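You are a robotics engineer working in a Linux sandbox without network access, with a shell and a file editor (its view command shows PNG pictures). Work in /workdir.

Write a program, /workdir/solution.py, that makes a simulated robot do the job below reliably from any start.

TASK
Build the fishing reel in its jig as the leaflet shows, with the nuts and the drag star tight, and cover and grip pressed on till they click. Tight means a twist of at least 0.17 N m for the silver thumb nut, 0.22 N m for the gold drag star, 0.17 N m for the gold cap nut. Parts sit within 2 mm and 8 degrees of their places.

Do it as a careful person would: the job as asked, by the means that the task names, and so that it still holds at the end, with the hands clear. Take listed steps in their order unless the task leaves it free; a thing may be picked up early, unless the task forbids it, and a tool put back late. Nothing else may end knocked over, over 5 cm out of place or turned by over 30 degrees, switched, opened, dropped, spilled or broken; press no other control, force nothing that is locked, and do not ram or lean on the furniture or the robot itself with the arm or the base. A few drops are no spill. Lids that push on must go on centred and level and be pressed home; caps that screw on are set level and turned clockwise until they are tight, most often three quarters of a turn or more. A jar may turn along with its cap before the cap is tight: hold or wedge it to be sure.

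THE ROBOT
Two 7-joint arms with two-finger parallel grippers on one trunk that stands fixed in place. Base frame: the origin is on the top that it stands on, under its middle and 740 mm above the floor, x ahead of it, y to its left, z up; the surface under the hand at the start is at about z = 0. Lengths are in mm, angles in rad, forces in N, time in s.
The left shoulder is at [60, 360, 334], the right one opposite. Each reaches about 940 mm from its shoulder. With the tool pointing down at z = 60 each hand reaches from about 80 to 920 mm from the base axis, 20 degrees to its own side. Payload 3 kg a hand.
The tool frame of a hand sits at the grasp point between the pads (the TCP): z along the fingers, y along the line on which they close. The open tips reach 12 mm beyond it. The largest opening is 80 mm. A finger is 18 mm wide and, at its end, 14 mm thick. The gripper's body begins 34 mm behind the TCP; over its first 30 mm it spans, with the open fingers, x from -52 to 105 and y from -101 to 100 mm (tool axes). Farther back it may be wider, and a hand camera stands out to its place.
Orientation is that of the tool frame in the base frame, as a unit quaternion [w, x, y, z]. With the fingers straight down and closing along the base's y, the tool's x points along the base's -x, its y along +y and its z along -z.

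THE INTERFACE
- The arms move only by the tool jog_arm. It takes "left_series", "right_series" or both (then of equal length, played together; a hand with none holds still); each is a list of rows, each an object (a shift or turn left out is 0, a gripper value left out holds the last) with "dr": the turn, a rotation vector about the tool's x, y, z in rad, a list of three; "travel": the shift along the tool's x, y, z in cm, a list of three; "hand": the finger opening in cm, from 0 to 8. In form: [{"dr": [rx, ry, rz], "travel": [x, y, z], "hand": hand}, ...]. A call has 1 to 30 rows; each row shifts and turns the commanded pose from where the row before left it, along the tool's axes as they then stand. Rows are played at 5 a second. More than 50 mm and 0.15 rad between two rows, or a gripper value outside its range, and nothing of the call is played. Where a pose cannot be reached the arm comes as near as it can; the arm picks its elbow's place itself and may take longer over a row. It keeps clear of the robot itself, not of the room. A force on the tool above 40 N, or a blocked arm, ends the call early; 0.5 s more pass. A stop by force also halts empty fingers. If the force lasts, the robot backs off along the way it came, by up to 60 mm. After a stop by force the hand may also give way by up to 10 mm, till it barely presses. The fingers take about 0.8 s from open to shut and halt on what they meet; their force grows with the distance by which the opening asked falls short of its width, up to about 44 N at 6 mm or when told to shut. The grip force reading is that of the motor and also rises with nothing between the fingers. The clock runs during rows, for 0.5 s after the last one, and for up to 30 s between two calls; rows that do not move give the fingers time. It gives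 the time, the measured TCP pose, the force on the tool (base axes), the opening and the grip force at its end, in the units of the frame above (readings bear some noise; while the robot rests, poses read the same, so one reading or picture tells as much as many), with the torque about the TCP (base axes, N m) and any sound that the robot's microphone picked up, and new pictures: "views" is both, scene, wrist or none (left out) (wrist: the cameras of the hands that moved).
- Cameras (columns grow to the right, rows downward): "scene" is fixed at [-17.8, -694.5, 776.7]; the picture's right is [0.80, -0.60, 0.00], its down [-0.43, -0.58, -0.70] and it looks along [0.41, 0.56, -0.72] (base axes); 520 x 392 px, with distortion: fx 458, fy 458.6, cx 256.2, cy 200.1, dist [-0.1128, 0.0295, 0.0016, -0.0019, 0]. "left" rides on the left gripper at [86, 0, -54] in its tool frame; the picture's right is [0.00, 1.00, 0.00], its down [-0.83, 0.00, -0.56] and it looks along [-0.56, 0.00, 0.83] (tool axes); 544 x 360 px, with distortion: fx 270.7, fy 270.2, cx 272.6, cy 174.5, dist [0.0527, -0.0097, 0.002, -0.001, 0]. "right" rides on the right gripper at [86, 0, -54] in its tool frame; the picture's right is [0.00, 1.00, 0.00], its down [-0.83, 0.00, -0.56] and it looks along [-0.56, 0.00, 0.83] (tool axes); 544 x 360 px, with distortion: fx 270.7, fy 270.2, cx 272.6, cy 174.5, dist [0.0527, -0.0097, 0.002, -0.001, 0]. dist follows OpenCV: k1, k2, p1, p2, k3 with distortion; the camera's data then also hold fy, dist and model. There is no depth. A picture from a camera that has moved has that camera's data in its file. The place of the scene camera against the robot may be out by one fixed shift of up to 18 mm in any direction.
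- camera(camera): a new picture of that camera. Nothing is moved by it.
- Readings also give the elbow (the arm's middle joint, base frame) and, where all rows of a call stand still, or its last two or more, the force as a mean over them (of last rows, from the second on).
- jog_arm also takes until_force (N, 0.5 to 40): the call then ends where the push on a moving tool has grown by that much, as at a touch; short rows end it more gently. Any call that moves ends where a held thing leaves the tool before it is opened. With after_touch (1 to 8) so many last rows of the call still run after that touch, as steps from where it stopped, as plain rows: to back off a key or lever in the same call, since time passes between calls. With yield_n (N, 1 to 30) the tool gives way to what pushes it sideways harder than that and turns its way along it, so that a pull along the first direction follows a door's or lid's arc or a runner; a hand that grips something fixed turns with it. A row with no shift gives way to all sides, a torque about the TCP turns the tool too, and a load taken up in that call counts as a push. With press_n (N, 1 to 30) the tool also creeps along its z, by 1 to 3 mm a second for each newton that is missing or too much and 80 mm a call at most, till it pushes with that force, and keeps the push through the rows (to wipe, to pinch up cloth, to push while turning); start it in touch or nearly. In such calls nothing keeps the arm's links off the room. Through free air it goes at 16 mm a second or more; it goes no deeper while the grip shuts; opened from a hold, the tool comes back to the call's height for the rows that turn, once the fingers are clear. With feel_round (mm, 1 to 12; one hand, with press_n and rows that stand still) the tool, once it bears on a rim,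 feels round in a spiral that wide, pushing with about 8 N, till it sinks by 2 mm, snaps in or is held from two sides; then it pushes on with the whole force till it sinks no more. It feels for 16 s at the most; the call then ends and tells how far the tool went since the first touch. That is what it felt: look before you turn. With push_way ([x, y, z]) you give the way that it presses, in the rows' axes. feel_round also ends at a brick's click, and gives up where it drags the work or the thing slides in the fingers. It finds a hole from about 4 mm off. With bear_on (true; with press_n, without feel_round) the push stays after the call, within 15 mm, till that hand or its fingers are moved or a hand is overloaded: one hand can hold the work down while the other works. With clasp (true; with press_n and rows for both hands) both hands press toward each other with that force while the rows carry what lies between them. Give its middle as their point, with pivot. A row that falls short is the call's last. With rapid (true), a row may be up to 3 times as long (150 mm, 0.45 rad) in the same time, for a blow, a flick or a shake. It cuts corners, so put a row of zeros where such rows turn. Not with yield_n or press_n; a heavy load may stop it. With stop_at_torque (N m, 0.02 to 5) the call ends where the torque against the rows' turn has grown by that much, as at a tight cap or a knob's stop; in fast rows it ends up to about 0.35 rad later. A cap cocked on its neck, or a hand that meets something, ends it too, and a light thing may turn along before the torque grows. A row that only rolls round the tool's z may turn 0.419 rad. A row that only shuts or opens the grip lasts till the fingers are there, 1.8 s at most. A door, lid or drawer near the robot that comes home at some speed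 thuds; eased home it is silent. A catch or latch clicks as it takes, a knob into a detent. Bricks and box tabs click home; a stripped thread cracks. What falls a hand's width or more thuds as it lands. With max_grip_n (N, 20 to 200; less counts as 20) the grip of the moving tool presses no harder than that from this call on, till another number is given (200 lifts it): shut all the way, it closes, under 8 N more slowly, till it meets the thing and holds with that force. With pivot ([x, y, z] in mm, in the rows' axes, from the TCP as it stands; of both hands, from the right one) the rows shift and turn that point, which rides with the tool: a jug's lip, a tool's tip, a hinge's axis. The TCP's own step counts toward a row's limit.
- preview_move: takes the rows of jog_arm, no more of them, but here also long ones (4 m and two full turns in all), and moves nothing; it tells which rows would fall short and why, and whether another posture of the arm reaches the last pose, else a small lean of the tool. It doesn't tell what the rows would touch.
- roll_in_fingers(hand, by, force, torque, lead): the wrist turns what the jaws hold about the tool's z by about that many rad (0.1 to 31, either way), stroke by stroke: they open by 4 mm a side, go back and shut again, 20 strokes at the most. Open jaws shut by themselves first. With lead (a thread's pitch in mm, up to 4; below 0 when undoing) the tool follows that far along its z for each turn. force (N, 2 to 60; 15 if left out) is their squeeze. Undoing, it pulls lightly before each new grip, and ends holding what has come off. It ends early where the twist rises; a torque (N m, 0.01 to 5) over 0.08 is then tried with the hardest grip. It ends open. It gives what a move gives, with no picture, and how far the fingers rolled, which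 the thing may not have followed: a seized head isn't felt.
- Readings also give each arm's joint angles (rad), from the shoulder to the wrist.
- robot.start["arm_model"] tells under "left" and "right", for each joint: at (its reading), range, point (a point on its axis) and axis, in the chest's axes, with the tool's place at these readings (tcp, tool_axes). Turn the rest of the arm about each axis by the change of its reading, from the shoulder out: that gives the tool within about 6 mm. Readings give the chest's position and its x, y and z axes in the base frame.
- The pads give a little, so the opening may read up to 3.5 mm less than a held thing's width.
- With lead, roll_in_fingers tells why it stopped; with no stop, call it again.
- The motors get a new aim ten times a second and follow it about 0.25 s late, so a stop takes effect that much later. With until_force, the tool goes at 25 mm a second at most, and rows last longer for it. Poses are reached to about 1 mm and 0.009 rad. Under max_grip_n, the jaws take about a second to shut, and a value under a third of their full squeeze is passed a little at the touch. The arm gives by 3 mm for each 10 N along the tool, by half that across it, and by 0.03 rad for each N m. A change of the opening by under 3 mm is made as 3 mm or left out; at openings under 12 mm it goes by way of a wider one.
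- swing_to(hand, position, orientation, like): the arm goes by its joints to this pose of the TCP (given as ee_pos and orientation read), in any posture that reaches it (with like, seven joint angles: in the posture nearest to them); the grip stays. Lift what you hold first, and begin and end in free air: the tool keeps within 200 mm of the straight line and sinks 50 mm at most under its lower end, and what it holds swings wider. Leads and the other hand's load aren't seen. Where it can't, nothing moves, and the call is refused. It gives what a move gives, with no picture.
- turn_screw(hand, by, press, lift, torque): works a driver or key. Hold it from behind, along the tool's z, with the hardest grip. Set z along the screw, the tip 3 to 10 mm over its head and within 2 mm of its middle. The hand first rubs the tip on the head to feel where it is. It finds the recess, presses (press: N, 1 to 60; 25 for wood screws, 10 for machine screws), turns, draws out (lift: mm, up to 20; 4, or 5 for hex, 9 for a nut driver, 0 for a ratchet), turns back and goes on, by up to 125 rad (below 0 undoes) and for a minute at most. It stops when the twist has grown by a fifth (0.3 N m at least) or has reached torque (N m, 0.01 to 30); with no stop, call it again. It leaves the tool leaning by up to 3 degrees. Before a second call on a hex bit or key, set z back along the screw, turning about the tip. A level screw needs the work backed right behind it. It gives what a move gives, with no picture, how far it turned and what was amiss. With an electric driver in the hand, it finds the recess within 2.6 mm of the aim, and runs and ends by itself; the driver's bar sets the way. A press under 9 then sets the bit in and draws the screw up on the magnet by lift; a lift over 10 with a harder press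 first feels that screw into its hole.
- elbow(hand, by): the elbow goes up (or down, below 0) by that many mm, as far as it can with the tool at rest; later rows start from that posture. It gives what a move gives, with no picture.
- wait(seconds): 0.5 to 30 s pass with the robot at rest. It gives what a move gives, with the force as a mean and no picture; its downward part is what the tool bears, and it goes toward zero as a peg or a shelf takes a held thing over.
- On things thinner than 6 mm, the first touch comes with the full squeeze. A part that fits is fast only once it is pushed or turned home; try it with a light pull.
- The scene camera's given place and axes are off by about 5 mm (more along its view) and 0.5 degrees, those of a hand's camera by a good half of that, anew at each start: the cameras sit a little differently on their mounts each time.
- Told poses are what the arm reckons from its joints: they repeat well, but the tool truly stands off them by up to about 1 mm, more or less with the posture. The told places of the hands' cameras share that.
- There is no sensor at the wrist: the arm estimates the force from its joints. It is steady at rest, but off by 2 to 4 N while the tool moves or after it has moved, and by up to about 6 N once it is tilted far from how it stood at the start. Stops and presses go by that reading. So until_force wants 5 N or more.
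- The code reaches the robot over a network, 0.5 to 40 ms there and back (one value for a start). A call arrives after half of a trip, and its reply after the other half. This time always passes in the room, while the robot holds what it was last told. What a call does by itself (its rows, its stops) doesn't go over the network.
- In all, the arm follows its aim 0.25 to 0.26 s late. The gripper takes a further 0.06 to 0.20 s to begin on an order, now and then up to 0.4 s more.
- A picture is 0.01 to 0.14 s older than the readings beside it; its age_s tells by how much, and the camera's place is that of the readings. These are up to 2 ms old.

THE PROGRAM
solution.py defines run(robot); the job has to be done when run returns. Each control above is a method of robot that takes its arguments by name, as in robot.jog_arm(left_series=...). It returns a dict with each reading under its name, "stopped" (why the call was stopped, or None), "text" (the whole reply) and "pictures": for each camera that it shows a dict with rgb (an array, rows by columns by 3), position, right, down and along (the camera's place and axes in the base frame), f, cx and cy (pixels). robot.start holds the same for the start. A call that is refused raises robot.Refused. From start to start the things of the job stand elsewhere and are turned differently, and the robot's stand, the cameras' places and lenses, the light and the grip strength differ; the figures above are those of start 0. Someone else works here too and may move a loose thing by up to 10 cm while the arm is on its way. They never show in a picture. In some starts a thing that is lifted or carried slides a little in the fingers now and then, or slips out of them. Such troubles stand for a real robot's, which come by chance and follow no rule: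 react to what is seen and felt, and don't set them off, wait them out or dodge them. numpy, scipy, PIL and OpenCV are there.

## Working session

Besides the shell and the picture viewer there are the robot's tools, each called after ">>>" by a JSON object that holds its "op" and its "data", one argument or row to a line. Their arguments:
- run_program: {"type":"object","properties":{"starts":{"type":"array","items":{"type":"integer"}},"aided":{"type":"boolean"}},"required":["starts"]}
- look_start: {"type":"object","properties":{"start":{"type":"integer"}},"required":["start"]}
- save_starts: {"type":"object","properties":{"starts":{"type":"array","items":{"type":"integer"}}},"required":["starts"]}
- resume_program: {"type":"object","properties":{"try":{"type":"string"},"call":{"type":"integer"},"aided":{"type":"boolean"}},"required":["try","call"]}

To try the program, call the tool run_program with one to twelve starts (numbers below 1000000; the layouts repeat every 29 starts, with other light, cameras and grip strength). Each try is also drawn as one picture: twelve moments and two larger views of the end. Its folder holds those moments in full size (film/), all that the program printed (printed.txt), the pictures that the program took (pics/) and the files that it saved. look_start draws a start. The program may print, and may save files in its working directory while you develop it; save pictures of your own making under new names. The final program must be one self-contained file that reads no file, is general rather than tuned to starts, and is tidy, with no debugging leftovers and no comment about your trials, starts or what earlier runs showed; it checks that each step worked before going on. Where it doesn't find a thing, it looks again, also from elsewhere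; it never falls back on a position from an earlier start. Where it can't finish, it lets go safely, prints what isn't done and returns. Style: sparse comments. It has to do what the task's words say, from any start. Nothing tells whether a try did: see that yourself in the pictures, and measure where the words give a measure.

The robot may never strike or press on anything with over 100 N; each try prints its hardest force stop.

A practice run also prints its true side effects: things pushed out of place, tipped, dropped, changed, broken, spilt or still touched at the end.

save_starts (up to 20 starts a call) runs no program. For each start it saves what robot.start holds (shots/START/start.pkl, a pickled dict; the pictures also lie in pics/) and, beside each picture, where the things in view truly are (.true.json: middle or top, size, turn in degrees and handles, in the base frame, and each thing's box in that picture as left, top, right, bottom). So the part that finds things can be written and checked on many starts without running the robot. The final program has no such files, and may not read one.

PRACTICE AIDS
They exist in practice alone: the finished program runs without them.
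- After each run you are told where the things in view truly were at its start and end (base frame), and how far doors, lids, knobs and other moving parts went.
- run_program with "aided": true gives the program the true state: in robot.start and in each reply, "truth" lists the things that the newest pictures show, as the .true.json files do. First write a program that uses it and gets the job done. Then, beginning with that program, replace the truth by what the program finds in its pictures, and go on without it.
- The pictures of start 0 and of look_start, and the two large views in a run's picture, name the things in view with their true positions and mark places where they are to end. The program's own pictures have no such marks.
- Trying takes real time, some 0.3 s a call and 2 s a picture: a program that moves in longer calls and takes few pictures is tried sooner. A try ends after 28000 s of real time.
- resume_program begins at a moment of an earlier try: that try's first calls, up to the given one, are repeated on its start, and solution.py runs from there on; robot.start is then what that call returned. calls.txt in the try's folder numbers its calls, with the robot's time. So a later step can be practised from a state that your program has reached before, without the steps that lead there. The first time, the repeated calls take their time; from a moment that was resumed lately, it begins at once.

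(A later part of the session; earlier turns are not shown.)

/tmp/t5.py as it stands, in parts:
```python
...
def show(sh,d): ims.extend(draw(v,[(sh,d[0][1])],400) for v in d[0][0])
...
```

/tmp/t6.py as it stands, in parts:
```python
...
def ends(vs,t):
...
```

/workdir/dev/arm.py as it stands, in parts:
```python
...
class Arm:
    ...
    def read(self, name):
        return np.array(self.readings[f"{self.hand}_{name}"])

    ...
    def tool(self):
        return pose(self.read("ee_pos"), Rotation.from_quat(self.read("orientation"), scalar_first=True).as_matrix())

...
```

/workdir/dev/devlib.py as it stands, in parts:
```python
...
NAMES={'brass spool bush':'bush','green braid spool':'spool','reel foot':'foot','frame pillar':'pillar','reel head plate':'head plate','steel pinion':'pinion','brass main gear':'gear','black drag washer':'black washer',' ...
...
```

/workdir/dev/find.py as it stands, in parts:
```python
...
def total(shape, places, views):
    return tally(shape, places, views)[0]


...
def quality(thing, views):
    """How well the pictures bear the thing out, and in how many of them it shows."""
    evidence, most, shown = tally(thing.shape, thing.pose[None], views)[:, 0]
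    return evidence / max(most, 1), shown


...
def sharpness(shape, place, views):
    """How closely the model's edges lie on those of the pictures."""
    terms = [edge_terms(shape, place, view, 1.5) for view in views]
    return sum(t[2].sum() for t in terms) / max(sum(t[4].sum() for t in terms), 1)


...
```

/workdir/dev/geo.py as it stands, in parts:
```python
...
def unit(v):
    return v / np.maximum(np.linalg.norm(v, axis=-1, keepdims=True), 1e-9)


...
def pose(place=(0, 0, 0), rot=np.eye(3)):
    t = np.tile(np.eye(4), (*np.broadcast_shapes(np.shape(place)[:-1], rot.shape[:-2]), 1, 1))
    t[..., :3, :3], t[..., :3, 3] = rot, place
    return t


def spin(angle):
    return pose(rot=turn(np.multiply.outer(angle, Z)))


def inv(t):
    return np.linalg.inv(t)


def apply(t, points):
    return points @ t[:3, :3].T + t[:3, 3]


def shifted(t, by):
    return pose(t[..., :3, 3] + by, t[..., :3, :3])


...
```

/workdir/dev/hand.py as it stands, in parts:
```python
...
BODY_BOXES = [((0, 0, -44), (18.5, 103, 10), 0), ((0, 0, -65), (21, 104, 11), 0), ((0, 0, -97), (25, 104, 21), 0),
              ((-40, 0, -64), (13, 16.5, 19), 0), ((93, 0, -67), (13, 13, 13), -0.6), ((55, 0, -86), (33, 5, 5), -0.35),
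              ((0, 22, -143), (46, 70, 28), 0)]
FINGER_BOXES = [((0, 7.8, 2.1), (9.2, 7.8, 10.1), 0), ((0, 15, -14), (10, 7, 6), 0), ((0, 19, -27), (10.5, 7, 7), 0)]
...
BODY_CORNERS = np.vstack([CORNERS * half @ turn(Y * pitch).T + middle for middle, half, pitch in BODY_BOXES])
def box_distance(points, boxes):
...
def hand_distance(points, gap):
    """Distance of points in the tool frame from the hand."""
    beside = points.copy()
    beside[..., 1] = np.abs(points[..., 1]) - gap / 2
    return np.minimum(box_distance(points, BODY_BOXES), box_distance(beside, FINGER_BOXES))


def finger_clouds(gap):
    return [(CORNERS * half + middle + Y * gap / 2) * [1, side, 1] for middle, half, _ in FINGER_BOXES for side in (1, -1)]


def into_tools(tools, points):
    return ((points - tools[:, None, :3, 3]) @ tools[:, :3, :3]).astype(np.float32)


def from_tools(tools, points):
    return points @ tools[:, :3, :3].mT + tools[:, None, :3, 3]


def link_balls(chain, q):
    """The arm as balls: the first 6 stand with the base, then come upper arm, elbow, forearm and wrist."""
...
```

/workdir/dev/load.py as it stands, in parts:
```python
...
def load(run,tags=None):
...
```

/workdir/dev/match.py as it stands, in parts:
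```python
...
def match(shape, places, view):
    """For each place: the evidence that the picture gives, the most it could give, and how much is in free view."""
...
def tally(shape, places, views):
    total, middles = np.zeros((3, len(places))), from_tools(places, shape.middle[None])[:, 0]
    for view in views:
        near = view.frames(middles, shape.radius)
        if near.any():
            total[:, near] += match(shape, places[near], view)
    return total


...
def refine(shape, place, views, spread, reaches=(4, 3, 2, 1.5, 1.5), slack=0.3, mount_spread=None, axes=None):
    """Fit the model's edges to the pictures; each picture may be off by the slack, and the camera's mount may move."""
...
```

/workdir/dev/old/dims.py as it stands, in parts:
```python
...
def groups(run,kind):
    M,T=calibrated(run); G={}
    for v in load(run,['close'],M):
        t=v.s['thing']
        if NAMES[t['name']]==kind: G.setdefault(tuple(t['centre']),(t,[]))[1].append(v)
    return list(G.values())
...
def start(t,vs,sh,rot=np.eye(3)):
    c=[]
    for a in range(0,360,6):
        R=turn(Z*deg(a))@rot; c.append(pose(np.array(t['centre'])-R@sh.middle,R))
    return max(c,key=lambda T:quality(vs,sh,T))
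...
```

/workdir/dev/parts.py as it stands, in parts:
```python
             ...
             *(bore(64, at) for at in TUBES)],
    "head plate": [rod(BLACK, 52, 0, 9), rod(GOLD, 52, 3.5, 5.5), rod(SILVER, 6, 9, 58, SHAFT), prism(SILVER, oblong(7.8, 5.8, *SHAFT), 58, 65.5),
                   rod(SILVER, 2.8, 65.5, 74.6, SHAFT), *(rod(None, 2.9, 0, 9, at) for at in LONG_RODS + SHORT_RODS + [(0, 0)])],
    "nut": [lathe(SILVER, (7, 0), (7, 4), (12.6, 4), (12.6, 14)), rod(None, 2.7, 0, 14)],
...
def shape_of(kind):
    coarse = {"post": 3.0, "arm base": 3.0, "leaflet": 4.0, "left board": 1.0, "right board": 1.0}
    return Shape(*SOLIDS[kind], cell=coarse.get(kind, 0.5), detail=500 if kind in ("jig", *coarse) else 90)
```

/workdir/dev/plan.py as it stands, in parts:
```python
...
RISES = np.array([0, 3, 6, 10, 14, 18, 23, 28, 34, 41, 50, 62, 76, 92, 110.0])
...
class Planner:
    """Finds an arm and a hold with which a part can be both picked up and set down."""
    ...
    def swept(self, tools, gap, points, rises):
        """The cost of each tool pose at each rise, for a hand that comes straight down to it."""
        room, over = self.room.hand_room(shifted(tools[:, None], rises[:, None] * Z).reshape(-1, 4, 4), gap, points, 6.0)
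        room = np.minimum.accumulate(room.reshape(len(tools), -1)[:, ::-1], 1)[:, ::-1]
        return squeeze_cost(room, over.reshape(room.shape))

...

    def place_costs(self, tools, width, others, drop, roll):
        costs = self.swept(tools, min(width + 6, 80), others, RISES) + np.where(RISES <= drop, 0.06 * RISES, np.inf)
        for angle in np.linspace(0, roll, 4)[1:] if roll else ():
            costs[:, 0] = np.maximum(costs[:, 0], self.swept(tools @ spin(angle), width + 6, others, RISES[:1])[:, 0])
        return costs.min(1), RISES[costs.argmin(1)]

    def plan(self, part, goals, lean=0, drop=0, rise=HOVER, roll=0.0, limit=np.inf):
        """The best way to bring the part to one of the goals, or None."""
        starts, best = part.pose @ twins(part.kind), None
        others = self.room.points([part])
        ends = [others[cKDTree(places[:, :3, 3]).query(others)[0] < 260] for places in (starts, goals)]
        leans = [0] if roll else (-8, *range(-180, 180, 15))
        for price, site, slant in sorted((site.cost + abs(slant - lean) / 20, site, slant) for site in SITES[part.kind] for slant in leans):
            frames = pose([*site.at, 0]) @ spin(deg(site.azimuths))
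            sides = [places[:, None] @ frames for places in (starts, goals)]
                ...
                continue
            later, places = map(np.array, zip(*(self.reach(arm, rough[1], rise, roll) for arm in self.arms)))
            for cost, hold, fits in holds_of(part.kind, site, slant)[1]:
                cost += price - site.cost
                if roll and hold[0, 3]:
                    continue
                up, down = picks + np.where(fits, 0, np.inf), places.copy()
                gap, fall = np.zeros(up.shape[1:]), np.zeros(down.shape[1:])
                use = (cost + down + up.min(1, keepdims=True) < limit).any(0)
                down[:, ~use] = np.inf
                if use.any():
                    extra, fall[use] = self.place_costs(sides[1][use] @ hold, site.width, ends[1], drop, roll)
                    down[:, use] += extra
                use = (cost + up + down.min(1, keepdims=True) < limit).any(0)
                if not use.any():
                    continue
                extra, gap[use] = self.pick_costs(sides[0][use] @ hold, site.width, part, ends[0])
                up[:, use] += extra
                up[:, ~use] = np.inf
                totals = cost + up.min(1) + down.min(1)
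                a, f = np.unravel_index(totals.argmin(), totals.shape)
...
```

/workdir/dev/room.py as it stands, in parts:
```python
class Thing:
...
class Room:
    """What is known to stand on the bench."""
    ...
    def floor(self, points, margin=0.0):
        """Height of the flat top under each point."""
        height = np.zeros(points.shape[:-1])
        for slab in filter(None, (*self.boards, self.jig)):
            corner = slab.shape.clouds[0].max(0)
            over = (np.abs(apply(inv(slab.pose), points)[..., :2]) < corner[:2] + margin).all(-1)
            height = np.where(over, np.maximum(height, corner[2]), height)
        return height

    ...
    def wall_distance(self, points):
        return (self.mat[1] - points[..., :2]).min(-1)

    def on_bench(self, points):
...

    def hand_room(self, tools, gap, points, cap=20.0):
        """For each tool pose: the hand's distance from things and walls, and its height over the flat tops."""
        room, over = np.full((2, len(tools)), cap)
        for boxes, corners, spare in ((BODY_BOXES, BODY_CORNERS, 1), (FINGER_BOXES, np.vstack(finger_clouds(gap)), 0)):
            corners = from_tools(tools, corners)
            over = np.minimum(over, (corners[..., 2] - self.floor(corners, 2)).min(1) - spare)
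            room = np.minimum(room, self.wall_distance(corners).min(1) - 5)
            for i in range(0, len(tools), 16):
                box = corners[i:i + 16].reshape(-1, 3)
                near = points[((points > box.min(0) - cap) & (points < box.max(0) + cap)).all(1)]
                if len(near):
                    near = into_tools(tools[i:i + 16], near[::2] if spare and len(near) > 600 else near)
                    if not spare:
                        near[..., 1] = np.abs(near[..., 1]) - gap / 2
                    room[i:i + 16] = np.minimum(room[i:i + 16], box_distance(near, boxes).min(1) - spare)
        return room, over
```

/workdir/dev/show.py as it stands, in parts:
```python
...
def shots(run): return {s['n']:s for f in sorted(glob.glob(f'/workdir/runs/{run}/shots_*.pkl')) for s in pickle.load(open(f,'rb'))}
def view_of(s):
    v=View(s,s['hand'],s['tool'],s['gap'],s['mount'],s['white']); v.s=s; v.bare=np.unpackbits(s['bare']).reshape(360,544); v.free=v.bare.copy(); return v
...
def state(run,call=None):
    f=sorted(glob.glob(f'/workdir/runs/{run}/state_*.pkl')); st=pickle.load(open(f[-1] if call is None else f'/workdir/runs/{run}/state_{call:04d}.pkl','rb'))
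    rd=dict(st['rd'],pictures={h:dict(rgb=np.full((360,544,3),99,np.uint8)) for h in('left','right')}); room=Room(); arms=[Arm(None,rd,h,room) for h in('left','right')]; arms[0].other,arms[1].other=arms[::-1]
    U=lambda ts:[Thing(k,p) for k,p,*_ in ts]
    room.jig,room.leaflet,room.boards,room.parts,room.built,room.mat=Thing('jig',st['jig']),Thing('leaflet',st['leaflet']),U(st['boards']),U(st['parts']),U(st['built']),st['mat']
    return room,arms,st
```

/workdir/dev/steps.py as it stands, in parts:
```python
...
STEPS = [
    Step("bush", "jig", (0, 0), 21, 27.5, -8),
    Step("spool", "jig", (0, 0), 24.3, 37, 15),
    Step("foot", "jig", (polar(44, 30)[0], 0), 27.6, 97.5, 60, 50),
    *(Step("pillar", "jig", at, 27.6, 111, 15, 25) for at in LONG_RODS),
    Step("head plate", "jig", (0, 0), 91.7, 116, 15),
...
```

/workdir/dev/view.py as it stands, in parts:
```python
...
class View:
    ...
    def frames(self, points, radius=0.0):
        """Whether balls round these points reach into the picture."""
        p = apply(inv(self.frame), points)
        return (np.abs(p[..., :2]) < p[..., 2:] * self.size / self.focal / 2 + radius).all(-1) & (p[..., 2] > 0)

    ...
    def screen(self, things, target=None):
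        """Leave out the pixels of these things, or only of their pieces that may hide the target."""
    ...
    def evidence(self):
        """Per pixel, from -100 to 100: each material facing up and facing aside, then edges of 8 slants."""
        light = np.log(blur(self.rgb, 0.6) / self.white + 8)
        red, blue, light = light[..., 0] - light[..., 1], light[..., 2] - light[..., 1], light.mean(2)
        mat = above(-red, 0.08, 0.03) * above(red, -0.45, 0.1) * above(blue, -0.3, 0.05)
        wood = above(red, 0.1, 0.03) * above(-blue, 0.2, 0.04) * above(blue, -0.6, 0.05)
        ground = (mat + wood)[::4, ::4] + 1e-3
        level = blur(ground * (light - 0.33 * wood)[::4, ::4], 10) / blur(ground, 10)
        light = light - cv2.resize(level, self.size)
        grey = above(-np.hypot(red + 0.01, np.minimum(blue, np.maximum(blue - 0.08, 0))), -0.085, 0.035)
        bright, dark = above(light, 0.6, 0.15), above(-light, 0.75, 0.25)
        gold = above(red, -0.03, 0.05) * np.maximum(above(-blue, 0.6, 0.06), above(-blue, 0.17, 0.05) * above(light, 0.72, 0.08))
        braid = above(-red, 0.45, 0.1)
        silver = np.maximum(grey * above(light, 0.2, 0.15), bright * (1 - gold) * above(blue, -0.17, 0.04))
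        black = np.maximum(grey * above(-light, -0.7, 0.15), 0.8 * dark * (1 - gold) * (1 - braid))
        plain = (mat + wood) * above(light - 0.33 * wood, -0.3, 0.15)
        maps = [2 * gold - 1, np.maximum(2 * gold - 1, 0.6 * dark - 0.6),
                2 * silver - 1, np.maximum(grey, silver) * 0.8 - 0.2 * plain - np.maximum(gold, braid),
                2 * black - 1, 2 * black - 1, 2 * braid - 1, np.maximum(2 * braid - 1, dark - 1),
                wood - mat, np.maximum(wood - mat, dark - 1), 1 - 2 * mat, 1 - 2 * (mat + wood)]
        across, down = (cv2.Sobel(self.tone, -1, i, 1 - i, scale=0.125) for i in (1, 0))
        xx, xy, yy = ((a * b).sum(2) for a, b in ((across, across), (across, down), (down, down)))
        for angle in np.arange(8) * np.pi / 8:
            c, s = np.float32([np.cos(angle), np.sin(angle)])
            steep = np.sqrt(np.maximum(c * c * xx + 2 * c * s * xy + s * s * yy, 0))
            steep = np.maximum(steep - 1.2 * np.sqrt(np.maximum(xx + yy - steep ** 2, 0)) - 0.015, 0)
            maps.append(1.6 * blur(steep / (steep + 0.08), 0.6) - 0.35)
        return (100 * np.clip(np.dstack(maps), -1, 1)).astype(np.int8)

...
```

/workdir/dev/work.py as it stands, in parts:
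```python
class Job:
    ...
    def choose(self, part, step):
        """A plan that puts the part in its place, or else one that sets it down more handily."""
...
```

```bash
cd /workdir/runs; grep -h "refused" */trace.txt | cut -c1-330 | head -12; python3 - <<'E'
import re,glob,numpy as np
R=[]
for f in glob.glob('/workdir/runs/0[12]*/trace.txt'):
    last={};t0=None
    for l in open(f):
        m=re.match(r'(\d+) ([\d.]+) (\w+) (\w+) .* q \(([^)]*)\)',l)
        if not m: continue
        n,t,h,c,q=m.groups(); q=np.array(q.split(),float); t=float(t); n=int(n)
        if c=='swing_to' and h in last and t0 and n==n0+1: R.append((np.abs(q-last[h]).max(),np.abs(q-last[h]).argmax(),t-t0))
        last[h]=q;t0=t;n0=n
R=np.array(R)
for a,b in [(0,.1),(.1,.3),(.3,.6),(.6,1),(1,1.5),(1.5,2.5),(2.5,3.5),(3.5,6)]:
    k=(R[:,0]>=a)&(R[:,0]<b)
    if k.any(): print(a,b,k.sum(),np.percentile(R[k,2],[0,25,50]).round(1))
E
for r in 014_start0 014_start2 014_start4 014_start8; do echo $r; grep "^== call\|TROUBLE\|^plan\|FORCE\|Error" $r/log.txt | cut -c1-130; done
```

```text
  refused right swing_to (241.43 296.61 141.31) like (1.29 0.60 -0.00 1.74 0.11 0.74 -0.88) from (0.63 -0.05 0.01 1.78 0.06 1.38 -0.45) swing_to was refused: it found no way there; nothing moved
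  refused right swing_to (247.54 302.72 141.31) like (1.28 0.64 -0.00 1.66 0.13 0.83 -1.43) from (0.63 -0.05 0.01 1.78 0.06 1.38 -0.45) swing_to was refused: it found no way there; nothing moved
  refused right swing_to (185.51 261.02 75.76) like (1.34 0.63 0.01 1.85 0.20 0.70 -1.96) from (1.25 0.69 -0.01 1.52 0.25 1.20 0.59) swing_to was refused: it found no way there; nothing moved
  refused right swing_to (234.26 310.34 195.45) like (1.23 0.60 0.07 1.55 0.11 1.03 -1.94) from (1.23 0.81 0.07 1.56 0.11 0.82 -1.96) swing_to was refused: it found no way there; nothing moved
  refused right swing_to (289.74 248.58 185.04) like (0.75 0.65 0.54 1.59 -0.25 1.19 -1.29) from (0.64 1.06 1.10 1.24 -0.87 0.99 -3.27) swing_to was refused: it found no way there; nothing moved
  refused left swing_to (397.24 419.59 80.47) like (1.25 0.30 -1.03 2.90 -2.19 0.78 0.10) from (0.33 -0.12 -0.26 3.00 -2.17 0.91 -0.27) swing_to was refused: it found no way there; nothing moved
  refused left swing_to (371.81 494.30 120.50) like (1.61 0.71 -1.46 2.93 -2.66 0.48 0.66) from (1.19 0.53 -1.09 2.91 -2.53 0.74 0.46) swing_to was refused: it found no way there; nothing moved
  refused left jog_arm  like  from (0.64 0.15 0.43 2.56 -0.14 0.45 -0.68) jog_arm was refused: row 1 steps farther than a row can; nothing moved
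  refused left swing_to (196.06 -184.20 122.06) like (1.30 0.60 -0.03 1.72 0.16 1.32 0.20) from (0.82 0.40 0.41 2.21 -0.30 0.67 -1.29) swing_to was refused: it found no way there; nothing moved
  refused left swing_to (200.84 -302.17 145.95) like (0.72 0.75 0.73 1.70 -0.50 0.87 -0.99) from (0.33 0.03 0.39 1.76 -0.26 1.44 -0.49) swing_to was refused: it found no way there; nothing moved
  refused left swing_to (225.53 -172.19 135.97) like (1.34 0.57 -0.03 1.74 -0.11 1.35 -0.20) from (1.38 0.33 -0.04 2.20 0.14 0.94 0.19) swing_to was refused: it found no way there; nothing moved
  refused right swing_to (341.02 -359.55 79.13) like (1.23 -0.61 -1.65 2.95 -1.38 0.62 -0.58) from (0.56 -0.62 -0.79 2.39 -0.65 1.29 -0.31) swing_to was refused: it found no way there; nothing moved
0 0.1 22 [0.8 0.8 0.9]
0.1 0.3 117 [0.8 0.9 1. ]
0.3 0.6 128 [1.1 1.4 1.5]
0.6 1 229 [1.5 1.7 1.9]
1 1.5 112 [2.  2.3 2.4]
1.5 2.5 51 [2.8 3.  3.1]
2.5 3.5 5 [4.2 4.5 4.6]
3.5 6 2 [5.8 5.9 6. ]
014_start0
== call 150 step 0 t 248.00 real 497.45
plan bush (209.77 -128.90 8.03) 0.00 True 3.43 left drop 0.00 hold (-3.00 0.00 20.70) lean -8.00 cpu 20.68
== call 180 entry 0 t 308.60 real 617.51
== call 190 step 1 t 323.60 real 642.50
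plan spool (346.74 353.91 55.91) 0.00 True 1.19 right drop 0.00 hold (0.00 0.00 87.50) lean 15.00 cpu 1.38
== call 216 entry 1 t 366.60 real 726.55
TROUBLE the spool does not go in
014_start2
== call 92 step 0 t 170.70 real 369.99
plan bush (232.51 310.98 8.06) 0.00 True 4.23 right drop 0.00 hold (-3.00 0.00 20.70) lean -8.00 cpu 24.22
== call 116 entry 0 t 233.00 real 499.89
== call 126 step 1 t 248.30 real 524.88
plan spool (502.13 306.77 46.81) 8.78 True 0.17 left drop 0.00 hold (0.00 0.00 87.50) lean 15.00 cpu 0.46
== call 156 entry 1 t 294.90 real 617.08
== call 165 step 2 t 309.90 real 639.53
TROUBLE the cap was moved
plan foot (351.72 300.59 22.97) 90.00 True 2.26 left drop 34.00 hold (-3.00 0.00 58.50) lean 60.00 cpu 0.97
== call 220 entry 2 t 399.10 real 797.48
== call 232 step 3 t 417.60 real 838.12
plan pillar (289.31 242.54 41.99) 0.00 True 0.96 right drop 0.00 hold (6.00 0.00 52.50) lean 15.00 cpu 2.64
== call 256 entry 3 t 450.50 real 904.28
== call 265 step 4 t 470.40 real 948.01
plan pillar (290.86 187.31 42.05) 0.00 True 1.14 right drop 10.00 hold (-3.00 0.00 57.00) lean 15.00 cpu 3.29
== call 291 entry 4 t 507.90 real 1029.94
== call 308 step 5 t 534.70 real 1097.83
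plan head plate (408.43 151.98 47.17) 0.00 True 0.06 left drop 0.00 hold (-25.00 0.00 45.00) lean 15.00 cpu 0.59
== call 337 entry 5 t 572.60 real 1177.87
014_start4
== call 92 step 0 t 175.90 real 381.46
TROUBLE the pillar was moved
plan bush (274.02 94.95 9.25) 12.09 True 4.77 right drop 0.00 hold (-3.00 0.00 20.70) lean -8.00 cpu 28.77
== call 145 entry 0 t 290.40 real 606.53
== call 155 step 1 t 305.80 real 631.22
plan spool (244.69 455.97 46.88) 9.26 True 3.17 right drop 0.00 hold (0.00 0.00 89.00) lean 30.00 cpu 4.52
TROUBLE the head plate was moved
plan spool (244.92 456.01 46.99) 9.38 True 3.33 right drop 0.00 hold (0.00 0.00 89.00) lean 30.00 cpu 4.16
== call 217 entry 1 t 433.30 real 864.75
== call 226 step 2 t 448.70 real 891.48
plan foot (386.06 507.63 13.00) 90.00 False 4.71 left drop 0.00 hold (-6.00 0.00 51.00) lean -30.00 cpu 11.11
TROUBLE swing_to was refused: it found no way there; nothing moved
014_start8
== call 92 step 0 t 169.20 real 360.47
TROUBLE the bush was not where it had been seen
plan bush (230.24 252.71 10.11) 91.26 False 5.41 right drop 0.00 hold (-9.00 0.00 13.20) lean -75.00 cpu 36.11
TROUBLE the right arm did not get through: out of reach
plan bush (230.08 252.12 10.31) 90.69 False 5.39 right drop 0.00 hold (-6.00 0.00 11.70) lean -90.00 cpu 31.59
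TROUBLE the pillar was moved
plan bush (230.21 252.17 10.14) 90.99 False 5.37 right drop 0.00 hold (-6.00 0.00 11.70) lean -90.00 cpu 29.03
TROUBLE the pillar was moved
plan bush (230.15 252.18 10.48) 90.75 False 5.38 right drop 0.00 hold (-6.00 0.00 11.70) lean -90.00 cpu 30.37
TROUBLE the pillar was moved
plan bush (230.29 252.15 10.51) 91.11 False 5.32 right drop 0.00 hold (-9.00 0.00 13.20) lean -75.00 cpu 33.88
```

```bash
cd /workdir; cat > /tmp/t40.py <<'E'
exec(open('/workdir/dev/show.py').read().split("if __name__")[0])
import re
def comps(arm,q,beside):
    tools, balls, radii = link_balls(arm.chain, q)
    moving, size = balls[:, 6:], radii[6:]
    own = np.linalg.norm(balls[:, 13:, None] - balls[:, None, :7], axis=3) - radii[13:, None] - radii[:7]
    reach = hand_distance(into_tools(tools, balls[:, :15]), 40) - radii[:15]
    far_tool, far, far_radii = link_balls(arm.other.chain, beside)
    far=far[0]
    post=Thing('post',pose()).points
    return np.c_[own.min((1,2)),reach[:,:11].min(1),reach[:,11:].min(1),(np.linalg.norm(moving[:, :, None] - far, axis=3) - size[:, None] - far_radii).min((1, 2)),(hand_distance(into_tools(tools, far), 40) - far_radii).min(1),(cKDTree(post).query(moving)[0]-size).min(1),hand_distance(into_tools(tools,post),40).min(1),np.linalg.norm(moving[...,:2],axis=2).min(1)]
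OK=[]
for f in sorted(glob.glob('/workdir/runs/0[12]*/trace.txt')):
    k=int(f.split('start')[1].split('/')[0]); st=pickle.load(open(f'/workdir/shots/{k}/start.pkl','rb')); room=Room()
    arms={h:Arm(None,st,h,room) for h in('left','right')}; arms['left'].other,arms['right'].other=arms['right'],arms['left']
    last={h:arms[h].home for h in arms}
    for l in open(f):
        m=re.match(r'(\d+) ([\d.]+) (\w+) (\w+) .* q \(([^)]*)\)',l)
        if m:
            h=m[3]; q=np.array(m[5].split(),float)
            if m[4]=='swing_to': OK.append(comps(arms[h],np.linspace(last[h],q,8),last[arms[h].other.hand]).min(0))
            last[h]=q
        m=re.match(r'  refused (\w+) swing_to \(([^)]*)\) like \(([^)]*)\) from \(([^)]*)\)',l)
        if m:
            h=m[1]; q,q0=(np.array(m[i].split(),float) for i in (3,4)); c=comps(arms[h],np.linspace(q0,q,8),last[arms[h].other.hand])
            print(f[14:25],h,m[2],'min',c.min(0).round(),'end',c[-1].round(),'other',last[arms[h].other.hand].round(1))
OK=np.array(OK); print(len(OK)); print('own hand-own hand-fore arm-far hand-far post hand-post axis'); print(np.percentile(OK,[0,1,3,10],axis=0).round())
E
python3 /tmp/t40.py
```

```text
014_start2/ right 241.43 296.61 141.31 min [255. 335.  79.  31.  28. 132. 225. 136.] end [259. 344.  80.  31.  28. 132. 225. 136.] other [ 0.  -0.7  0.   1.8 -0.   2.   0. ]
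014_start2/ right 247.54 302.72 141.31 min [255. 330.  66.  31.  69. 123. 228. 133.] end [266. 342.  79.  31.  69. 123. 228. 133.] other [ 0.  -0.7  0.   1.8 -0.   2.   0. ]
014_start2/ right 185.51 261.02 75.76 min [247. 339.  74.  18.  24. 116. 162. 123.] end [247. 345.  78.  21.  37. 118. 162. 123.] other [ 0.  -0.7  0.   1.8 -0.   2.   0. ]
014_start2/ right 234.26 310.34 195.45 min [275. 333.  68.  26.  61.  94. 230. 127.] end [276. 333.  68.  46.  64. 139. 266. 143.] other [ 0.  -0.7  0.   1.8 -0.   2.   0. ]
014_start4/ right 289.74 248.58 185.04 min [272. 327.  64.  67.  23. 198. 251. 220.] end [272. 327.  64. 115. 125. 204. 251. 220.] other [-0.  -0.7  0.   1.8 -0.   2.   0. ]
014_start4/ left 397.24 419.59 80.47 min [ 56.  99. 105. 447. 555. 251. 316. 261.] end [ 58. 106. 110. 447. 574. 251. 329. 261.] other [ 0.  -0.7 -0.   1.8 -0.   2.   0. ]
014_start4/ left 371.81 494.30 120.50 min [ 26.  87.  93. 335. 620. 149. 363. 165.] end [ 26. 100.  93. 335. 620. 149. 371. 165.] other [ 0.  -0.7 -0.   1.8 -0.   2.   0. ]
024_start2/ left 196.06 -184.20 122.06 min [202. 337.  96.  37.  43. 131. 111. 135.] end [260. 337. 103.  37.  43. 131. 178. 135.] other [ 0.  -0.7  0.   1.8  0.   2.   0. ]
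024_start2/ left 200.84 -302.17 145.95 min [256. 327.  90.  39.  32. 201. 211. 222.] end [262. 371.  97.  39.  32. 201. 211. 222.] other [ 0.  -0.7 -0.   1.8  0.   2.   0. ]
025_start2/ left 225.53 -172.19 135.97 min [203. 334. 102.  22.  57. 104.  97. 133.] end [258. 334. 102.  22.  58. 134. 165. 133.] other [ 0.  -0.7  0.   1.8  0.   2.   0. ]
025_start2/ right 341.02 -359.55 79.13 min [ 28.  92.  94. 577. 580. 304. 340. 394.] end [ 28.  92.  94. 601. 580. 333. 340. 422.] other [ 0.  -0.7  0.   1.8 -0.   2.   0. ]
026_start2/ left 225.35 -172.24 135.97 min [203. 335. 103.  22.  56. 104.  97. 133.] end [258. 335. 103.  22.  57. 134. 166. 133.] other [ 0.  -0.7  0.   1.8  0.   2.   0. ]
026_start2/ right 340.83 -359.30 80.31 min [ 28.  92.  94. 578. 579. 305. 340. 395.] end [ 28.  92.  94. 603. 579. 335. 340. 424.] other [ 0.  -0.7 -0.   1.8  0.   2.  -0. ]
1006
own hand-own hand-fore arm-far hand-far post hand-post axis
[[ 28.  22.  45.   9.  17.  17.  11.  60.]
 [ 36.  46.  52.  30.  25.  35.  19.  80.]
 [ 75.  96.  59.  37.  30.  44.  47.  88.]
 [105. 164.  60.  64.  59.  68.  85. 118.]]
```

```bash
cd /workdir; sed -i "s|^exec(open('/workdir/dev/show.py').read().split.*|exec(open('/workdir/dev/show.py').read())|" /tmp/t41.py; python3 /tmp/t41.py
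```

```text
bare 10 peak 10 0.0
imports 94 peak 94 0.5
spool 110 peak 139 0.9
head plate 129 peak 142 1.5
jig 143 peak 191 2.9
left board 164 peak 191 3.3
post 167 peak 191 3.5
arm base 167 peak 191 3.6
leaflet 167 peak 191 3.6
shapes 167 peak 191 3.6
36
views 270 peak 270 3.9
jig 639 peak 704 6.7
fix 640 peak 704 9.5
cal 640 peak 704 15.4
claim 643 peak 704 59.6
[]
survey 643 peak 704 61.0
del 411 peak 704 61.0
```

```bash
cd /workdir; cat > /tmp/t42.py <<'E'
exec(open('/workdir/dev/show.py').read())
exec(open('/workdir/dev/bench.py').read()); exec(open('/workdir/dev/work.py').read())
import cProfile,pstats
def job_of(run,call):
    room,arms,st=state(run,call); j=Job.__new__(Job); j.room,j.arms=room,arms; j.planner=Planner(arms,room); return j,st
if sys.argv[0].endswith('t42.py'):
  pr=cProfile.Profile()
  for run,call in (('025_start2',1576),('026_start2',1905),('014_start2',92),('014_start8',92)):
    j,st=job_of(run,call); step=STEPS[st['step']]; part=next(p for p in j.room.parts if p.kind==step.kind)
    t=time.process_time(); pr.enable(); plan,direct=j.choose(part,step); pr.disable()
    print(step.kind,direct,round(plan.cost,2),plan.arm.hand,plan.hold[:3,3],np.degrees(np.arcsin(plan.hold[2,0])).round(),round(time.process_time()-t,1))
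  pstats.Stats(pr).sort_stats('cumtime').print_stats(22)
E
python3 /tmp/t42.py | cut -c1-150 | grep -v "^$"
```

```text
cover False 1.0 left [ 0.   0.  17.5] 0.0 46.1
cap False 2.88 left [-3.  0. 17.] -15.0 32.9
bush True 4.23 right [-3.   0.  20.7] -8.0 23.4
bush False 5.37 right [-9.   0.  13.2] -75.0 28.2
         26180195 function calls in 131.401 seconds
   Ordered by: cumulative time
   List reduced from 226 to 22 due to restriction <22>
   ncalls  tottime  percall  cumtime  percall filename:lineno(function)
        4    0.000    0.000  131.401   32.850 <string>:16(choose)
        8    0.314    0.039  131.370   16.421 <string>:74(plan)
     4769    0.064    0.000  103.173    0.022 <string>:56(swept)
     4769   14.492    0.003  102.568    0.022 <string>:67(hand_room)
     3485    0.051    0.000   95.529    0.027 <string>:68(place_costs)
    98417   24.294    0.000   39.486    0.000 <string>:12(box_distance)
   868960   31.557    0.000   31.557    0.000 {method 'reduce' of 'numpy.ufunc' objects}
      244    0.020    0.000   26.478    0.109 <string>:39(reach)
      244    0.058    0.000   23.648    0.097 <string>:118(postures)
     1142    2.347    0.002   21.296    0.019 <string>:31(solve)
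   163686    0.096    0.000   20.194    0.000 {method 'all' of 'numpy.ndarray' objects}
      198    0.001    0.000   14.855    0.075 <string>:86(<genexpr>)
     9546    3.617    0.000   11.869    0.001 <string>:40(floor)
      168    0.001    0.000   11.624    0.069 <string>:89(<genexpr>)
    92973    9.135    0.000    9.714    0.000 <string>:36(into_tools)
    48126    6.249    0.000    9.414    0.000 <string>:12(forward)
  2223964    9.074    0.000    9.074    0.000 <string>:15(<genexpr>)
      414    0.019    0.000    7.808    0.019 <string>:62(pick_costs)
   277361    0.127    0.000    7.536    0.000 {method 'min' of 'numpy.ndarray' objects}
  2223964    5.728    0.000    5.728    0.000 <string>:19(<genexpr>)
```

```bash
cd /workdir/dev; python3 - <<'E'
s=open('plan.py').read()
a=s.index("    def place_costs"); b=s.index("    def plan(self")
s=s[:a]+'''    def place_costs(self, tools, width, others, drop, roll, limit=np.inf):
        gap, costs = min(width + 6, 80), np.full((len(tools), len(RISES)), np.inf)
        ok = self.swept(tools, gap, others, RISES[RISES <= drop][-1:])[:, 0] < limit
        if ok.any():
            costs[ok] = self.swept(tools[ok], gap, others, RISES) + np.where(RISES <= drop, 0.06 * RISES, np.inf)
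            for angle in np.linspace(0, roll, 4)[1:] if roll else ():
                costs[ok, 0] = np.maximum(costs[ok, 0], self.swept(tools[ok] @ spin(angle), gap, others, RISES[:1])[:, 0])
        return costs.min(1), RISES[costs.argmin(1)]

'''+s[b:]
s=s.replace('''                use = (cost + down + up.min(1, keepdims=True) < limit).any(0)
                down[:, ~use] = np.inf
                if use.any():
                    extra, fall[use] = self.place_costs(sides[1][use] @ hold, site.width, ends[1], drop, roll)
''','''                least = (cost + down + up.min(1, keepdims=True)).min(0)
                use = least < limit
                down[:, ~use] = np.inf
                if use.any():
                    extra, fall[use] = self.place_costs(sides[1][use] @ hold, site.width, ends[1], drop, roll, limit - least[use])
''')
open('plan.py','w').write(s)
s=open('room.py').read()
a=s.index("    def hand_room")
s=s[:a]+'''    def hand_room(self, tools, gap, points, cap=20.0):
        """For each tool pose: the hand's distance from things and walls, and its height over the flat tops."""
        room, over = np.full((2, len(tools)), cap)
        for boxes, corners, spare in ((BODY_BOXES, BODY_CORNERS, 1), (FINGER_BOXES, np.vstack(finger_clouds(gap)), 0)):
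            corners = from_tools(tools, corners)
            over = np.minimum(over, (corners[..., 2] - self.floor(corners, 2)).min(1) - spare)
            room = np.minimum(room, self.wall_distance(corners).min(1) - 5)
            around = within(points, corners, cap)
            for i in range(0, len(tools) if len(around) else 0, 16):
                near = within(around, corners[i:i + 16], cap)
                if len(near):
                    near = into_tools(tools[i:i + 16], near[::2] if spare and len(near) > 600 else near)
                    if not spare:
                        near[..., 1] = np.abs(near[..., 1]) - gap / 2
                    room[i:i + 16] = np.minimum(room[i:i + 16], box_distance(near, boxes).min(1) - spare)
        return room, over
'''
s='''def within(points, cloud, margin):
    """Those of the points that lie in the box round the cloud."""
    for axis in (2, 1, 0):
        points = points[(points[:, axis] > cloud[..., axis].min() - margin) & (points[:, axis] < cloud[..., axis].max() + margin)]
    return points


'''+s
s=s.replace('''            corner = slab.shape.clouds[0].max(0)
            over = (np.abs(apply(inv(slab.pose), points)[..., :2]) < corner[:2] + margin).all(-1)
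            height = np.where(over, np.maximum(height, corner[2]), height)
''','''            (dx, dy, top), local = slab.shape.clouds[0].max(0), np.abs(apply(inv(slab.pose), points))
            height = np.maximum(height, top * ((local[..., 0] < dx + margin) & (local[..., 1] < dy + margin)))
''')
s=s.replace("        return (self.mat[1] - points[..., :2]).min(-1)\n","        return np.minimum(self.mat[1, 0] - points[..., 0], self.mat[1, 1] - points[..., 1])\n")
open('room.py','w').write(s)
s=open('match.py').read()
s=s.replace('''        near = view.frames(middles, shape.radius)
        if near.any():
            total[:, near] += match(shape, places[near], view)
''','''        near, batch = np.flatnonzero(view.frames(middles, shape.radius)), 50000 // shape.detail
        for i in range(0, len(near), batch):
            total[:, near[i:i + batch]] += match(shape, places[near[i:i + batch]], view)
''')
open('match.py','w').write(s)
s=open('view.py').read()
s=s.replace("        return (100 * np.clip(np.dstack(maps), -1, 1)).astype(np.int8)","        return np.dstack([(100 * np.clip(layer, -1, 1)).astype(np.int8) for layer in maps])")
open('view.py','w').write(s)
E
cd ..; python3 /tmp/t42.py | cut -c1-150 | grep -v "^$" | head -14; python3 /tmp/t41.py | tail -8
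```

```text
cover False 1.0 left [ 0.   0.  17.5] 0.0 25.0
cap False 2.88 left [-3.  0. 17.] -15.0 15.2
bush True 4.23 right [-3.   0.  20.7] -8.0 6.5
bush False 5.37 right [-9.   0.  13.2] -75.0 11.4
         22458991 function calls in 58.150 seconds
   Ordered by: cumulative time
   List reduced from 227 to 22 due to restriction <22>
   ncalls  tottime  percall  cumtime  percall filename:lineno(function)
        4    0.000    0.000   58.150   14.538 <string>:16(choose)
        8    0.237    0.030   58.122    7.265 <string>:77(plan)
     5208    0.046    0.000   30.680    0.006 <string>:56(swept)
     5208    0.438    0.000   30.276    0.006 <string>:73(hand_room)
      244    0.019    0.000   25.846    0.106 <string>:39(reach)
     3485    0.043    0.000   24.392    0.007 <string>:68(place_costs)
views 270 peak 270 4.1
jig 331 peak 331 6.1
fix 331 peak 331 8.2
cal 346 peak 346 14.5
claim 446 peak 446 53.0
[]
survey 476 peak 476 54.4
del 476 peak 476 54.4
```

```bash
cd /workdir; free -m | head -3; cat > /tmp/t43.py <<'E'
exec(open('/workdir/dev/show.py').read())
def fit(shape,view,p): return refine(shape, view.tool @ p, [view], (0.5, 0.3, 1, 0.003, 0.04, 0.003), (3,2,1.5,1.5), 0.01, axes=view.tool)
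def slide(kind,view,seen,ways):
    shape=shape_of(kind); view.screen([])
    guesses=shifted(seen,np.vstack([np.outer(np.arange(2.,13),unit(w*[1,0,1])) for w in ways]))
    sc=total(shape,view.tool@guesses,[view])
    fits=[fit(shape,view,p) for p in (seen,*guesses[np.argsort(-sc)[:3]])]
    marks=[sharpness(shape,f,[view])+0.5*quality(Thing(kind,f),[view])[0] for f in fits]
    k=1+int(np.argmax(marks[1:])); d=lambda f:(apply(inv(view.tool)@f,shape.middle)-apply(seen,shape.middle))
    return d(fits[0]),d(fits[k]),marks[0],marks[k]
for run in ['013_start0','014_start0','014_start2','014_start4','016_start2','022_start2','024_start2','026_start2']:
    try: S=shots(run)
    except Exception as e: continue
    last=None
    for n,s in S.items():
        if not s.get('load') or not any(t=='held' for t,_ in s['notes']): continue
        kind,lp=s['load']; v=view_of(s); v.screen([])
        if last!=(kind,lp.tobytes()):
            last=(kind,lp.tobytes()); seen=inv(v.tool)@fit(shape_of(kind),v,lp); g0=-v.tool[2,:3]; continue
        g=-v.tool[2,:3]; a=slide(kind,v,seen,[g0,g]); b=slide(kind,v,shifted(seen,-4*unit(g*[1,0,1])),[g0,g])
        T=[t for t in s['truth'] or [] if NAMES.get(t['name'])==kind and np.linalg.norm(t['centre']-v.tool[:3,3])<70]
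        tr=(T[0]['centre']-apply(v.tool@lp,shape_of(kind).middle))@v.tool[:3,:3] if T else None
        print(run[:3],n,kind[:8].ljust(8),'true',tr,'| none:',a[0][::2],a[1][::2],f'{a[3]-a[2]:+.2f}','| slid',(4*g[::2]).round(1),b[0][::2],b[1][::2],f'{b[3]-b[2]:+.2f}')
E
python3 /tmp/t43.py
```

```text
               total        used        free      shared  buff/cache   available
Mem:            3984         325        3681          13         199        3659
Swap:              0           0           0
014 66 bush     true [-0.2 -0.1  0.4] | none: [-0.4  0.3] [0.5 2.8] -0.39 | slid [0.6 4. ] [0.  0.1] [0.2 4.2] +0.44
014 76 spool    true [-0.5 -0.6  1.5] | none: [-0.5  0.7] [-0.5  1.1] -0.01 | slid [-1.   3.9] [0.4 0.2] [-1.6  4.8] +0.14
014 77 spool    true [-0.1 -0.8  1.6] | none: [ 0.4 -0.1] [-0.2  1.4] +0.02 | slid [-1.   3.9] [0.6 0.7] [-1.3  5.1] +0.14
014 40 bush     true [ 1.   0.5 -0.5] | none: [-0.4  0.1] [0.1 3.1] -0.43 | slid [0.6 4. ] [-0.2 -0.1] [0.2 4. ] +0.60
014 41 bush     true [1.3 0.8 0.3] | none: [-0.5  0.1] [0.3 3. ] -0.41 | slid [0.6 4. ] [ 0.  -0.1] [-0.2  4.1] +0.59
014 51 spool    true [-0.5 -0.6 -0.2] | none: [-0.2 -0.1] [-0.4  0.8] -0.05 | slid [-1.   3.9] [0.1 0.5] [-1.   3.2] +0.05
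014 52 spool    true [-0.7 -0.7 -0.2] | none: [-0.1 -0. ] [-0.4  0.9] -0.02 | slid [-1.   3.9] [0.2 0.5] [-0.1  1.6] +0.04
014 68 foot     true [-0.3 -0.1  1. ] | none: [-0.5  0. ] [-4.1  2.3] +0.16 | slid [-3.5  2. ] [-0.1  0.1] [-7.6  4.3] +0.27
014 69 foot     true [-0.2 -0.1  1.1] | none: [-0.8  0.2] [-3.2  2.2] +0.08 | slid [-3.5  2. ] [-0.7  0.7] [-6.2  3.8] +0.25
014 79 pillar   true [ 0.2 -0.2  0.8] | none: [-0.7 -0.1] [-0.7  1.8] -0.21 | slid [-1.   3.9] [0. 0.] [-1.3  2.6] +0.19
014 80 pillar   true [ 0.4 -0.7  0.9] | none: [-0.5  0. ] [-0.5  1.8] -0.10 | slid [-1.   3.9] [0.2 0.1] [-0.7  2.1] +0.18
014 89 pillar   true [-0.1 -0.8  0.2] | none: [-0.4 -0. ] [-1.5  4.9] -0.18 | slid [-1.   3.9] [0.3 0.3] [-1.4  3.8] +0.12
014 100 head pla true [ 0.2  2.9 -0.2] | none: [-0.1 -0.2] [-3.1 11.5] +0.05 | slid [-1.1  3.9] [-0.4  0.1] [-2.5  8.8] +0.04
014 49 bush     true [-0.1  0.2  0.9] | none: [0.1 0.2] [-0.5  1.7] -0.38 | slid [0.5 4. ] [-0.1 -0. ] [-0.4  4.9] +0.53
014 67 spool    true [-0.7 -0.2  0.6] | none: [-0.2 -0.1] [-3.8  6.1] -0.06 | slid [-2.   3.5] [-0.2  0.2] [-2.2  3.4] +0.11
014 68 spool    true [-0.2  0.   0.4] | none: [ 0.1 -0.1] [-0.4  0.7] -0.04 | slid [-2.   3.5] [-0.2  0.7] [-1.8  3.2] +0.09
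016 111 nut      true [ 0.7 -0.6 -0.1] | none: [-0.1 -0.2] [0.1 2.2] -0.41 | slid [0. 4.] [-0. -0.] [-0.1  3.8] +0.33
016 112 nut      true [ 0.6 -0.1 -0.1] | none: [-0.1  0.1] [0.1 1.9] -0.40 | slid [0. 4.] [0.  0.2] [-0.1  4.1] +0.50
022 120 nut      true [-0.1  0.3  0.1] | none: [-0.1  0. ] [-0.1  2. ] -0.34 | slid [-0.  4.] [-0.   0.1] [-0.1  4. ] +0.30
022 121 nut      true [ 0.4 -0.1  0.2] | none: [-0.1  0. ] [-0.  2.] -0.37 | slid [-0.  4.] [-0.  0.] [-0.2  4. ] +0.39
024 174 pinion   true [-0.7 -0.2 -0.5] | none: [-0.1 -0.1] [-1.4  2.9] -0.15 | slid [-2.   3.5] [-0.1  0.4] [-2.1  3.3] +0.07
024 175 pinion   true [-1.  -0.2 -0.3] | none: [ 0.  -0.2] [-1.4  2.7] -0.09 | slid [-2.   3.5] [-0.   0.2] [-1.5  2.6] -0.07
024 184 gear     true [-0.3 -0.9  0.6] | none: [-0.2  0.1] [-1.1  1.5] -0.14 | slid [-2.   3.5] [-0.1  0.3] [-1.5  2.4] +0.25
024 185 gear     true [-0.5  0.1  0.1] | none: [-0.2 -0.2] [-1.3  2.1] -0.07 | slid [-2.   3.5] [0.1 0. ] [-1.5  2.6] +0.20
024 194 black wa true [-0.6 -0.4  0.3] | none: [-0.2 -0.3] [-1.1  1. ] -0.15 | slid [-2.   3.5] [0.1 0.5] [-1.7  2.8] +0.12
024 195 black wa true [-0.2 -0.2 -0.3] | none: [-0.3 -0.3] [-1.2  1.2] -0.12 | slid [-2.   3.5] [0.1 0.3] [-1.8  2.7] +0.00
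024 204 steel wa true [ 0.  -1.1  0.2] | none: [-0.1  0.1] [-1.   0.8] -0.04 | slid [-2.   3.5] [0.2 0.4] [-2.1  3.5] +0.31
024 205 steel wa true [-0.1  0.3  0.8] | none: [ 0.2 -0.2] [-1.   1.3] -0.14 | slid [-2.   3.5] [0.3 0.2] [-1.3  2.9] +0.25
024 214 black wa true [-0.5 -0.6  0.3] | none: [-0.2 -0.5] [-1.   0.9] -0.24 | slid [-2.   3.5] [-0.1  0.6] [-1.1  2.2] +0.15
024 215 black wa true [-0.4 -0.9 -0. ] | none: [-0.2 -0.3] [-1.1  1.2] -0.17 | slid [-2.   3.5] [0.2 0.3] [-1.7  2.7] +0.07
024 224 sleeve   true [ 1.4  0.2 -0.5] | none: [ 0.4 -0.1] [-2.5  2.5] -0.00 | slid [-2.8  2.8] [ 0.3 -0.1] [-1.1  1.4] +0.01
024 225 sleeve   true [ 1.1 -0.3 -0.2] | none: [ 0.4 -0.4] [-2.5  2.2] -0.05 | slid [-2.8  2.8] [ 0.3 -0.2] [-1.9  2. ] +0.04
026 233 cover    true [ 0.1 -0.5  0.1] | none: [-0.5  0.3] [-0.4  2.3] -0.39 | slid [0. 4.] [-0.  0.] [-0.5  4.3] +0.47
026 239 cover    true [ 0.  -0.4 -0.5] | none: [-0.1 -0.1] [-0.5  0.4] -0.04 | slid [-2.   3.5] [0.1 0.4] [-1.9  3.1] +0.18
026 240 cover    true [-0.8  0.1 -0.2] | none: [ 0.3 -0.4] [-2.9  5.1] -0.20 | slid [-2.   3.5] [0.4 0.2] [-1.5  2.9] +0.11
026 249 star     true [ 4.8 -1.2  1.4] | none: [ 0.3 -0.3] [0.2 1.7] -0.34 | slid [-0.  4.] [0.1 0. ] [0.3 3.7] +0.53
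026 250 star     true [ 5.  -1.8  1. ] | none: [0.2 0. ] [0.1 1.6] -0.29 | slid [-0.  4.] [ 0.1 -0.1] [0.2 4. ] +0.58
026 296 crank    true [-0.5  0.5  1.5] | none: [-0.   0.3] [-0.2  0.8] +0.00 | slid [-1.   3.9] [-0.4  0.5] [-1.2  4.6] +0.27
026 297 crank    true [0.2 0.1 1.4] | none: [0.2 0.5] [-0.1  1.2] -0.08 | slid [-1.   3.9] [-0.6  1.3] [-0.9  4.4] +0.27
026 306 cap      true [0.3 0.1 1.9] | none: [-0.1  0.3] [0.5 1.8] -0.48 | slid [1.  3.9] [ 0.1 -0.2] [1.  4.2] +0.63
026 313 cap      true [-0.3  0.2  0.2] | none: [-0.1  0.1] [0.  1.8] -0.52 | slid [0. 4.] [-0.  -0.1] [-0.1  4.1] +0.63
026 314 cap      true [ 0.1  0.3 -0. ] | none: [-0.1  0.2] [0.2 1.7] -0.43 | slid [0. 4.] [-0.  -0.1] [-0.1  4.2] +0.58
026 356 grip     true [-0.7  0.3 -0. ] | none: [-0.3 -0.5] [0.  8.9] -0.35 | slid [0. 4.] [-0.1  0.1] [-0.9  3.6] +0.51
026 357 grip     true [-0.5 -0.4 -0.5] | none: [-0.1 -0.7] [-0.  4.] -0.27 | slid [0. 4.] [0.2 0.2] [-1.1  3.6] +0.51
```

```bash
cd /workdir; sed -i 's|"head plate": \[rod(BLACK, 52, 0, 9), rod(GOLD, 52, 3.5, 5.5), rod(SILVER, 6, 9, 58, SHAFT), prism(SILVER, oblong(7.8, 5.8, \*SHAFT), 58, 65.5),|"head plate": [rod(BLACK, 52, 0, 10), rod(GOLD, 52, 4, 6), rod(SILVER, 6, 10, 59, SHAFT), prism(SILVER, oblong(7.8, 5.8, *SHAFT), 59, 66),|; s|rod(SILVER, 2.8, 65.5, 74.6, SHAFT), \*(rod(None, 2.9, 0, 9, at)|rod(SILVER, 2.8, 66, 75, SHAFT), *(rod(None, 2.9, 0, 10, at)|' dev/parts.py; grep -A1 '"head plate"' dev/parts.py | head -2; sed -n '/step 5/,$p' runs/014_start2/log.txt | cut -c1-200; python3 dev/show.py 014_start2 | grep "head plate"; python3 dev/show.py 014_start2 93 95 96 97 98 100 crop
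```

```text
    "head plate": [rod(BLACK, 52, 0, 10), rod(GOLD, 52, 4, 6), rod(SILVER, 6, 10, 59, SHAFT), prism(SILVER, oblong(7.8, 5.8, *SHAFT), 59, 66),
                   rod(SILVER, 2.8, 66, 75, SHAFT), *(rod(None, 2.9, 0, 10, at) for at in LONG_RODS + SHORT_RODS + [(0, 0)])],
== call 308 step 5 t 534.70 real 1097.83
plan head plate (408.43 151.98 47.17) 0.00 True 0.06 left drop 0.00 hold (-25.00 0.00 45.00) lean 15.00 cpu 0.59
pick head plate shift (-0.02 0.25 0.08) tilt 0.00 q (0.58 1.98) (0.32 0.39 0.20 0.21)
  gap 11.80 12 17.00 (-0.65 -0.24 -0.02) (2.80 0.70 1.20) None
  in hand (((-0.20 0.17 -0.05) 0.19) ((-3.77 0.26 5.96) 1.62)) (0.22 0.30) gap 11.80
  in hand (((0.24 -0.16 -0.33) -0.28) ((-2.52 -0.08 2.70) 2.85)) (0.46 0.49) gap 11.80
   px 3.57
  host jig (0.34 0.26 -0.42) (-0.00 0.00 -0.20) (0.55 0.63)
  in hand (((0.24 -0.07 -0.15) -0.20) ((-1.24 -0.11 2.60) 1.22)) (0.43 0.48) gap 11.80
   px 3.40
  in hand (((-0.04 0.03 0.12) -0.07) ((0.65 0.02 -0.68) -1.03)) (0.42 0.39) gap 11.80
   px 0.44
== call 337 entry 5 t 572.60 real 1177.87
   lower 12.90 (2.70 -0.90 0.60) stopped in row 7 (left hand): the force on the tool changed  
   felt 5 (-1.26 -1.03) (-0.30 0.70 3.30)
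   lower 11.00 (-0.20 -1.30 3.20) stopped in row 3 (left hand): the force on the tool changed  
   felt 18 (-1.96 -0.33) (3.20 1.20 2.80)
   lower 9.70 (-0.10 -0.60 0.40) stopped in row 3 (left hand): the force on the tool changed  
   felt nothing
  inserted (3.44 -0.63 13.10) drop 0.00
  check (-0.04 0.01 0.56) (0.16 -0.25 -0.40) (0.79 1.89) 0.31 best 0 (((0.98 -0.61 128.87) (104.00 104.00 75.00)))
94 right [380.3 100.7 180.9] [('inspect', ['head plate'])]
95 right [406.1 151.2 192.9] [('inspect', ['head plate'])]
96 left [384.1  73.1 109.8] [('pick', ['head plate'])]
97 left [383.4 148.5 100. ] [('pick', ['head plate'])]
98 left [383.  148.5  54.8] [('held', ['head plate'])]
100 left [259.3   0.5 233.2] [('held', ['head plate']), ('host', ['jig'])]
101 left [262.3   1.7 169.3] [('held', ['head plate'])]
102 left [262.2   1.4 171.6] [('held', ['head plate'])]
103 left [297.8  23.  202.8] [('check', ['head plate'])]
104 left [289.2  -1.2 206.6] [('check', ['head plate'])]
```

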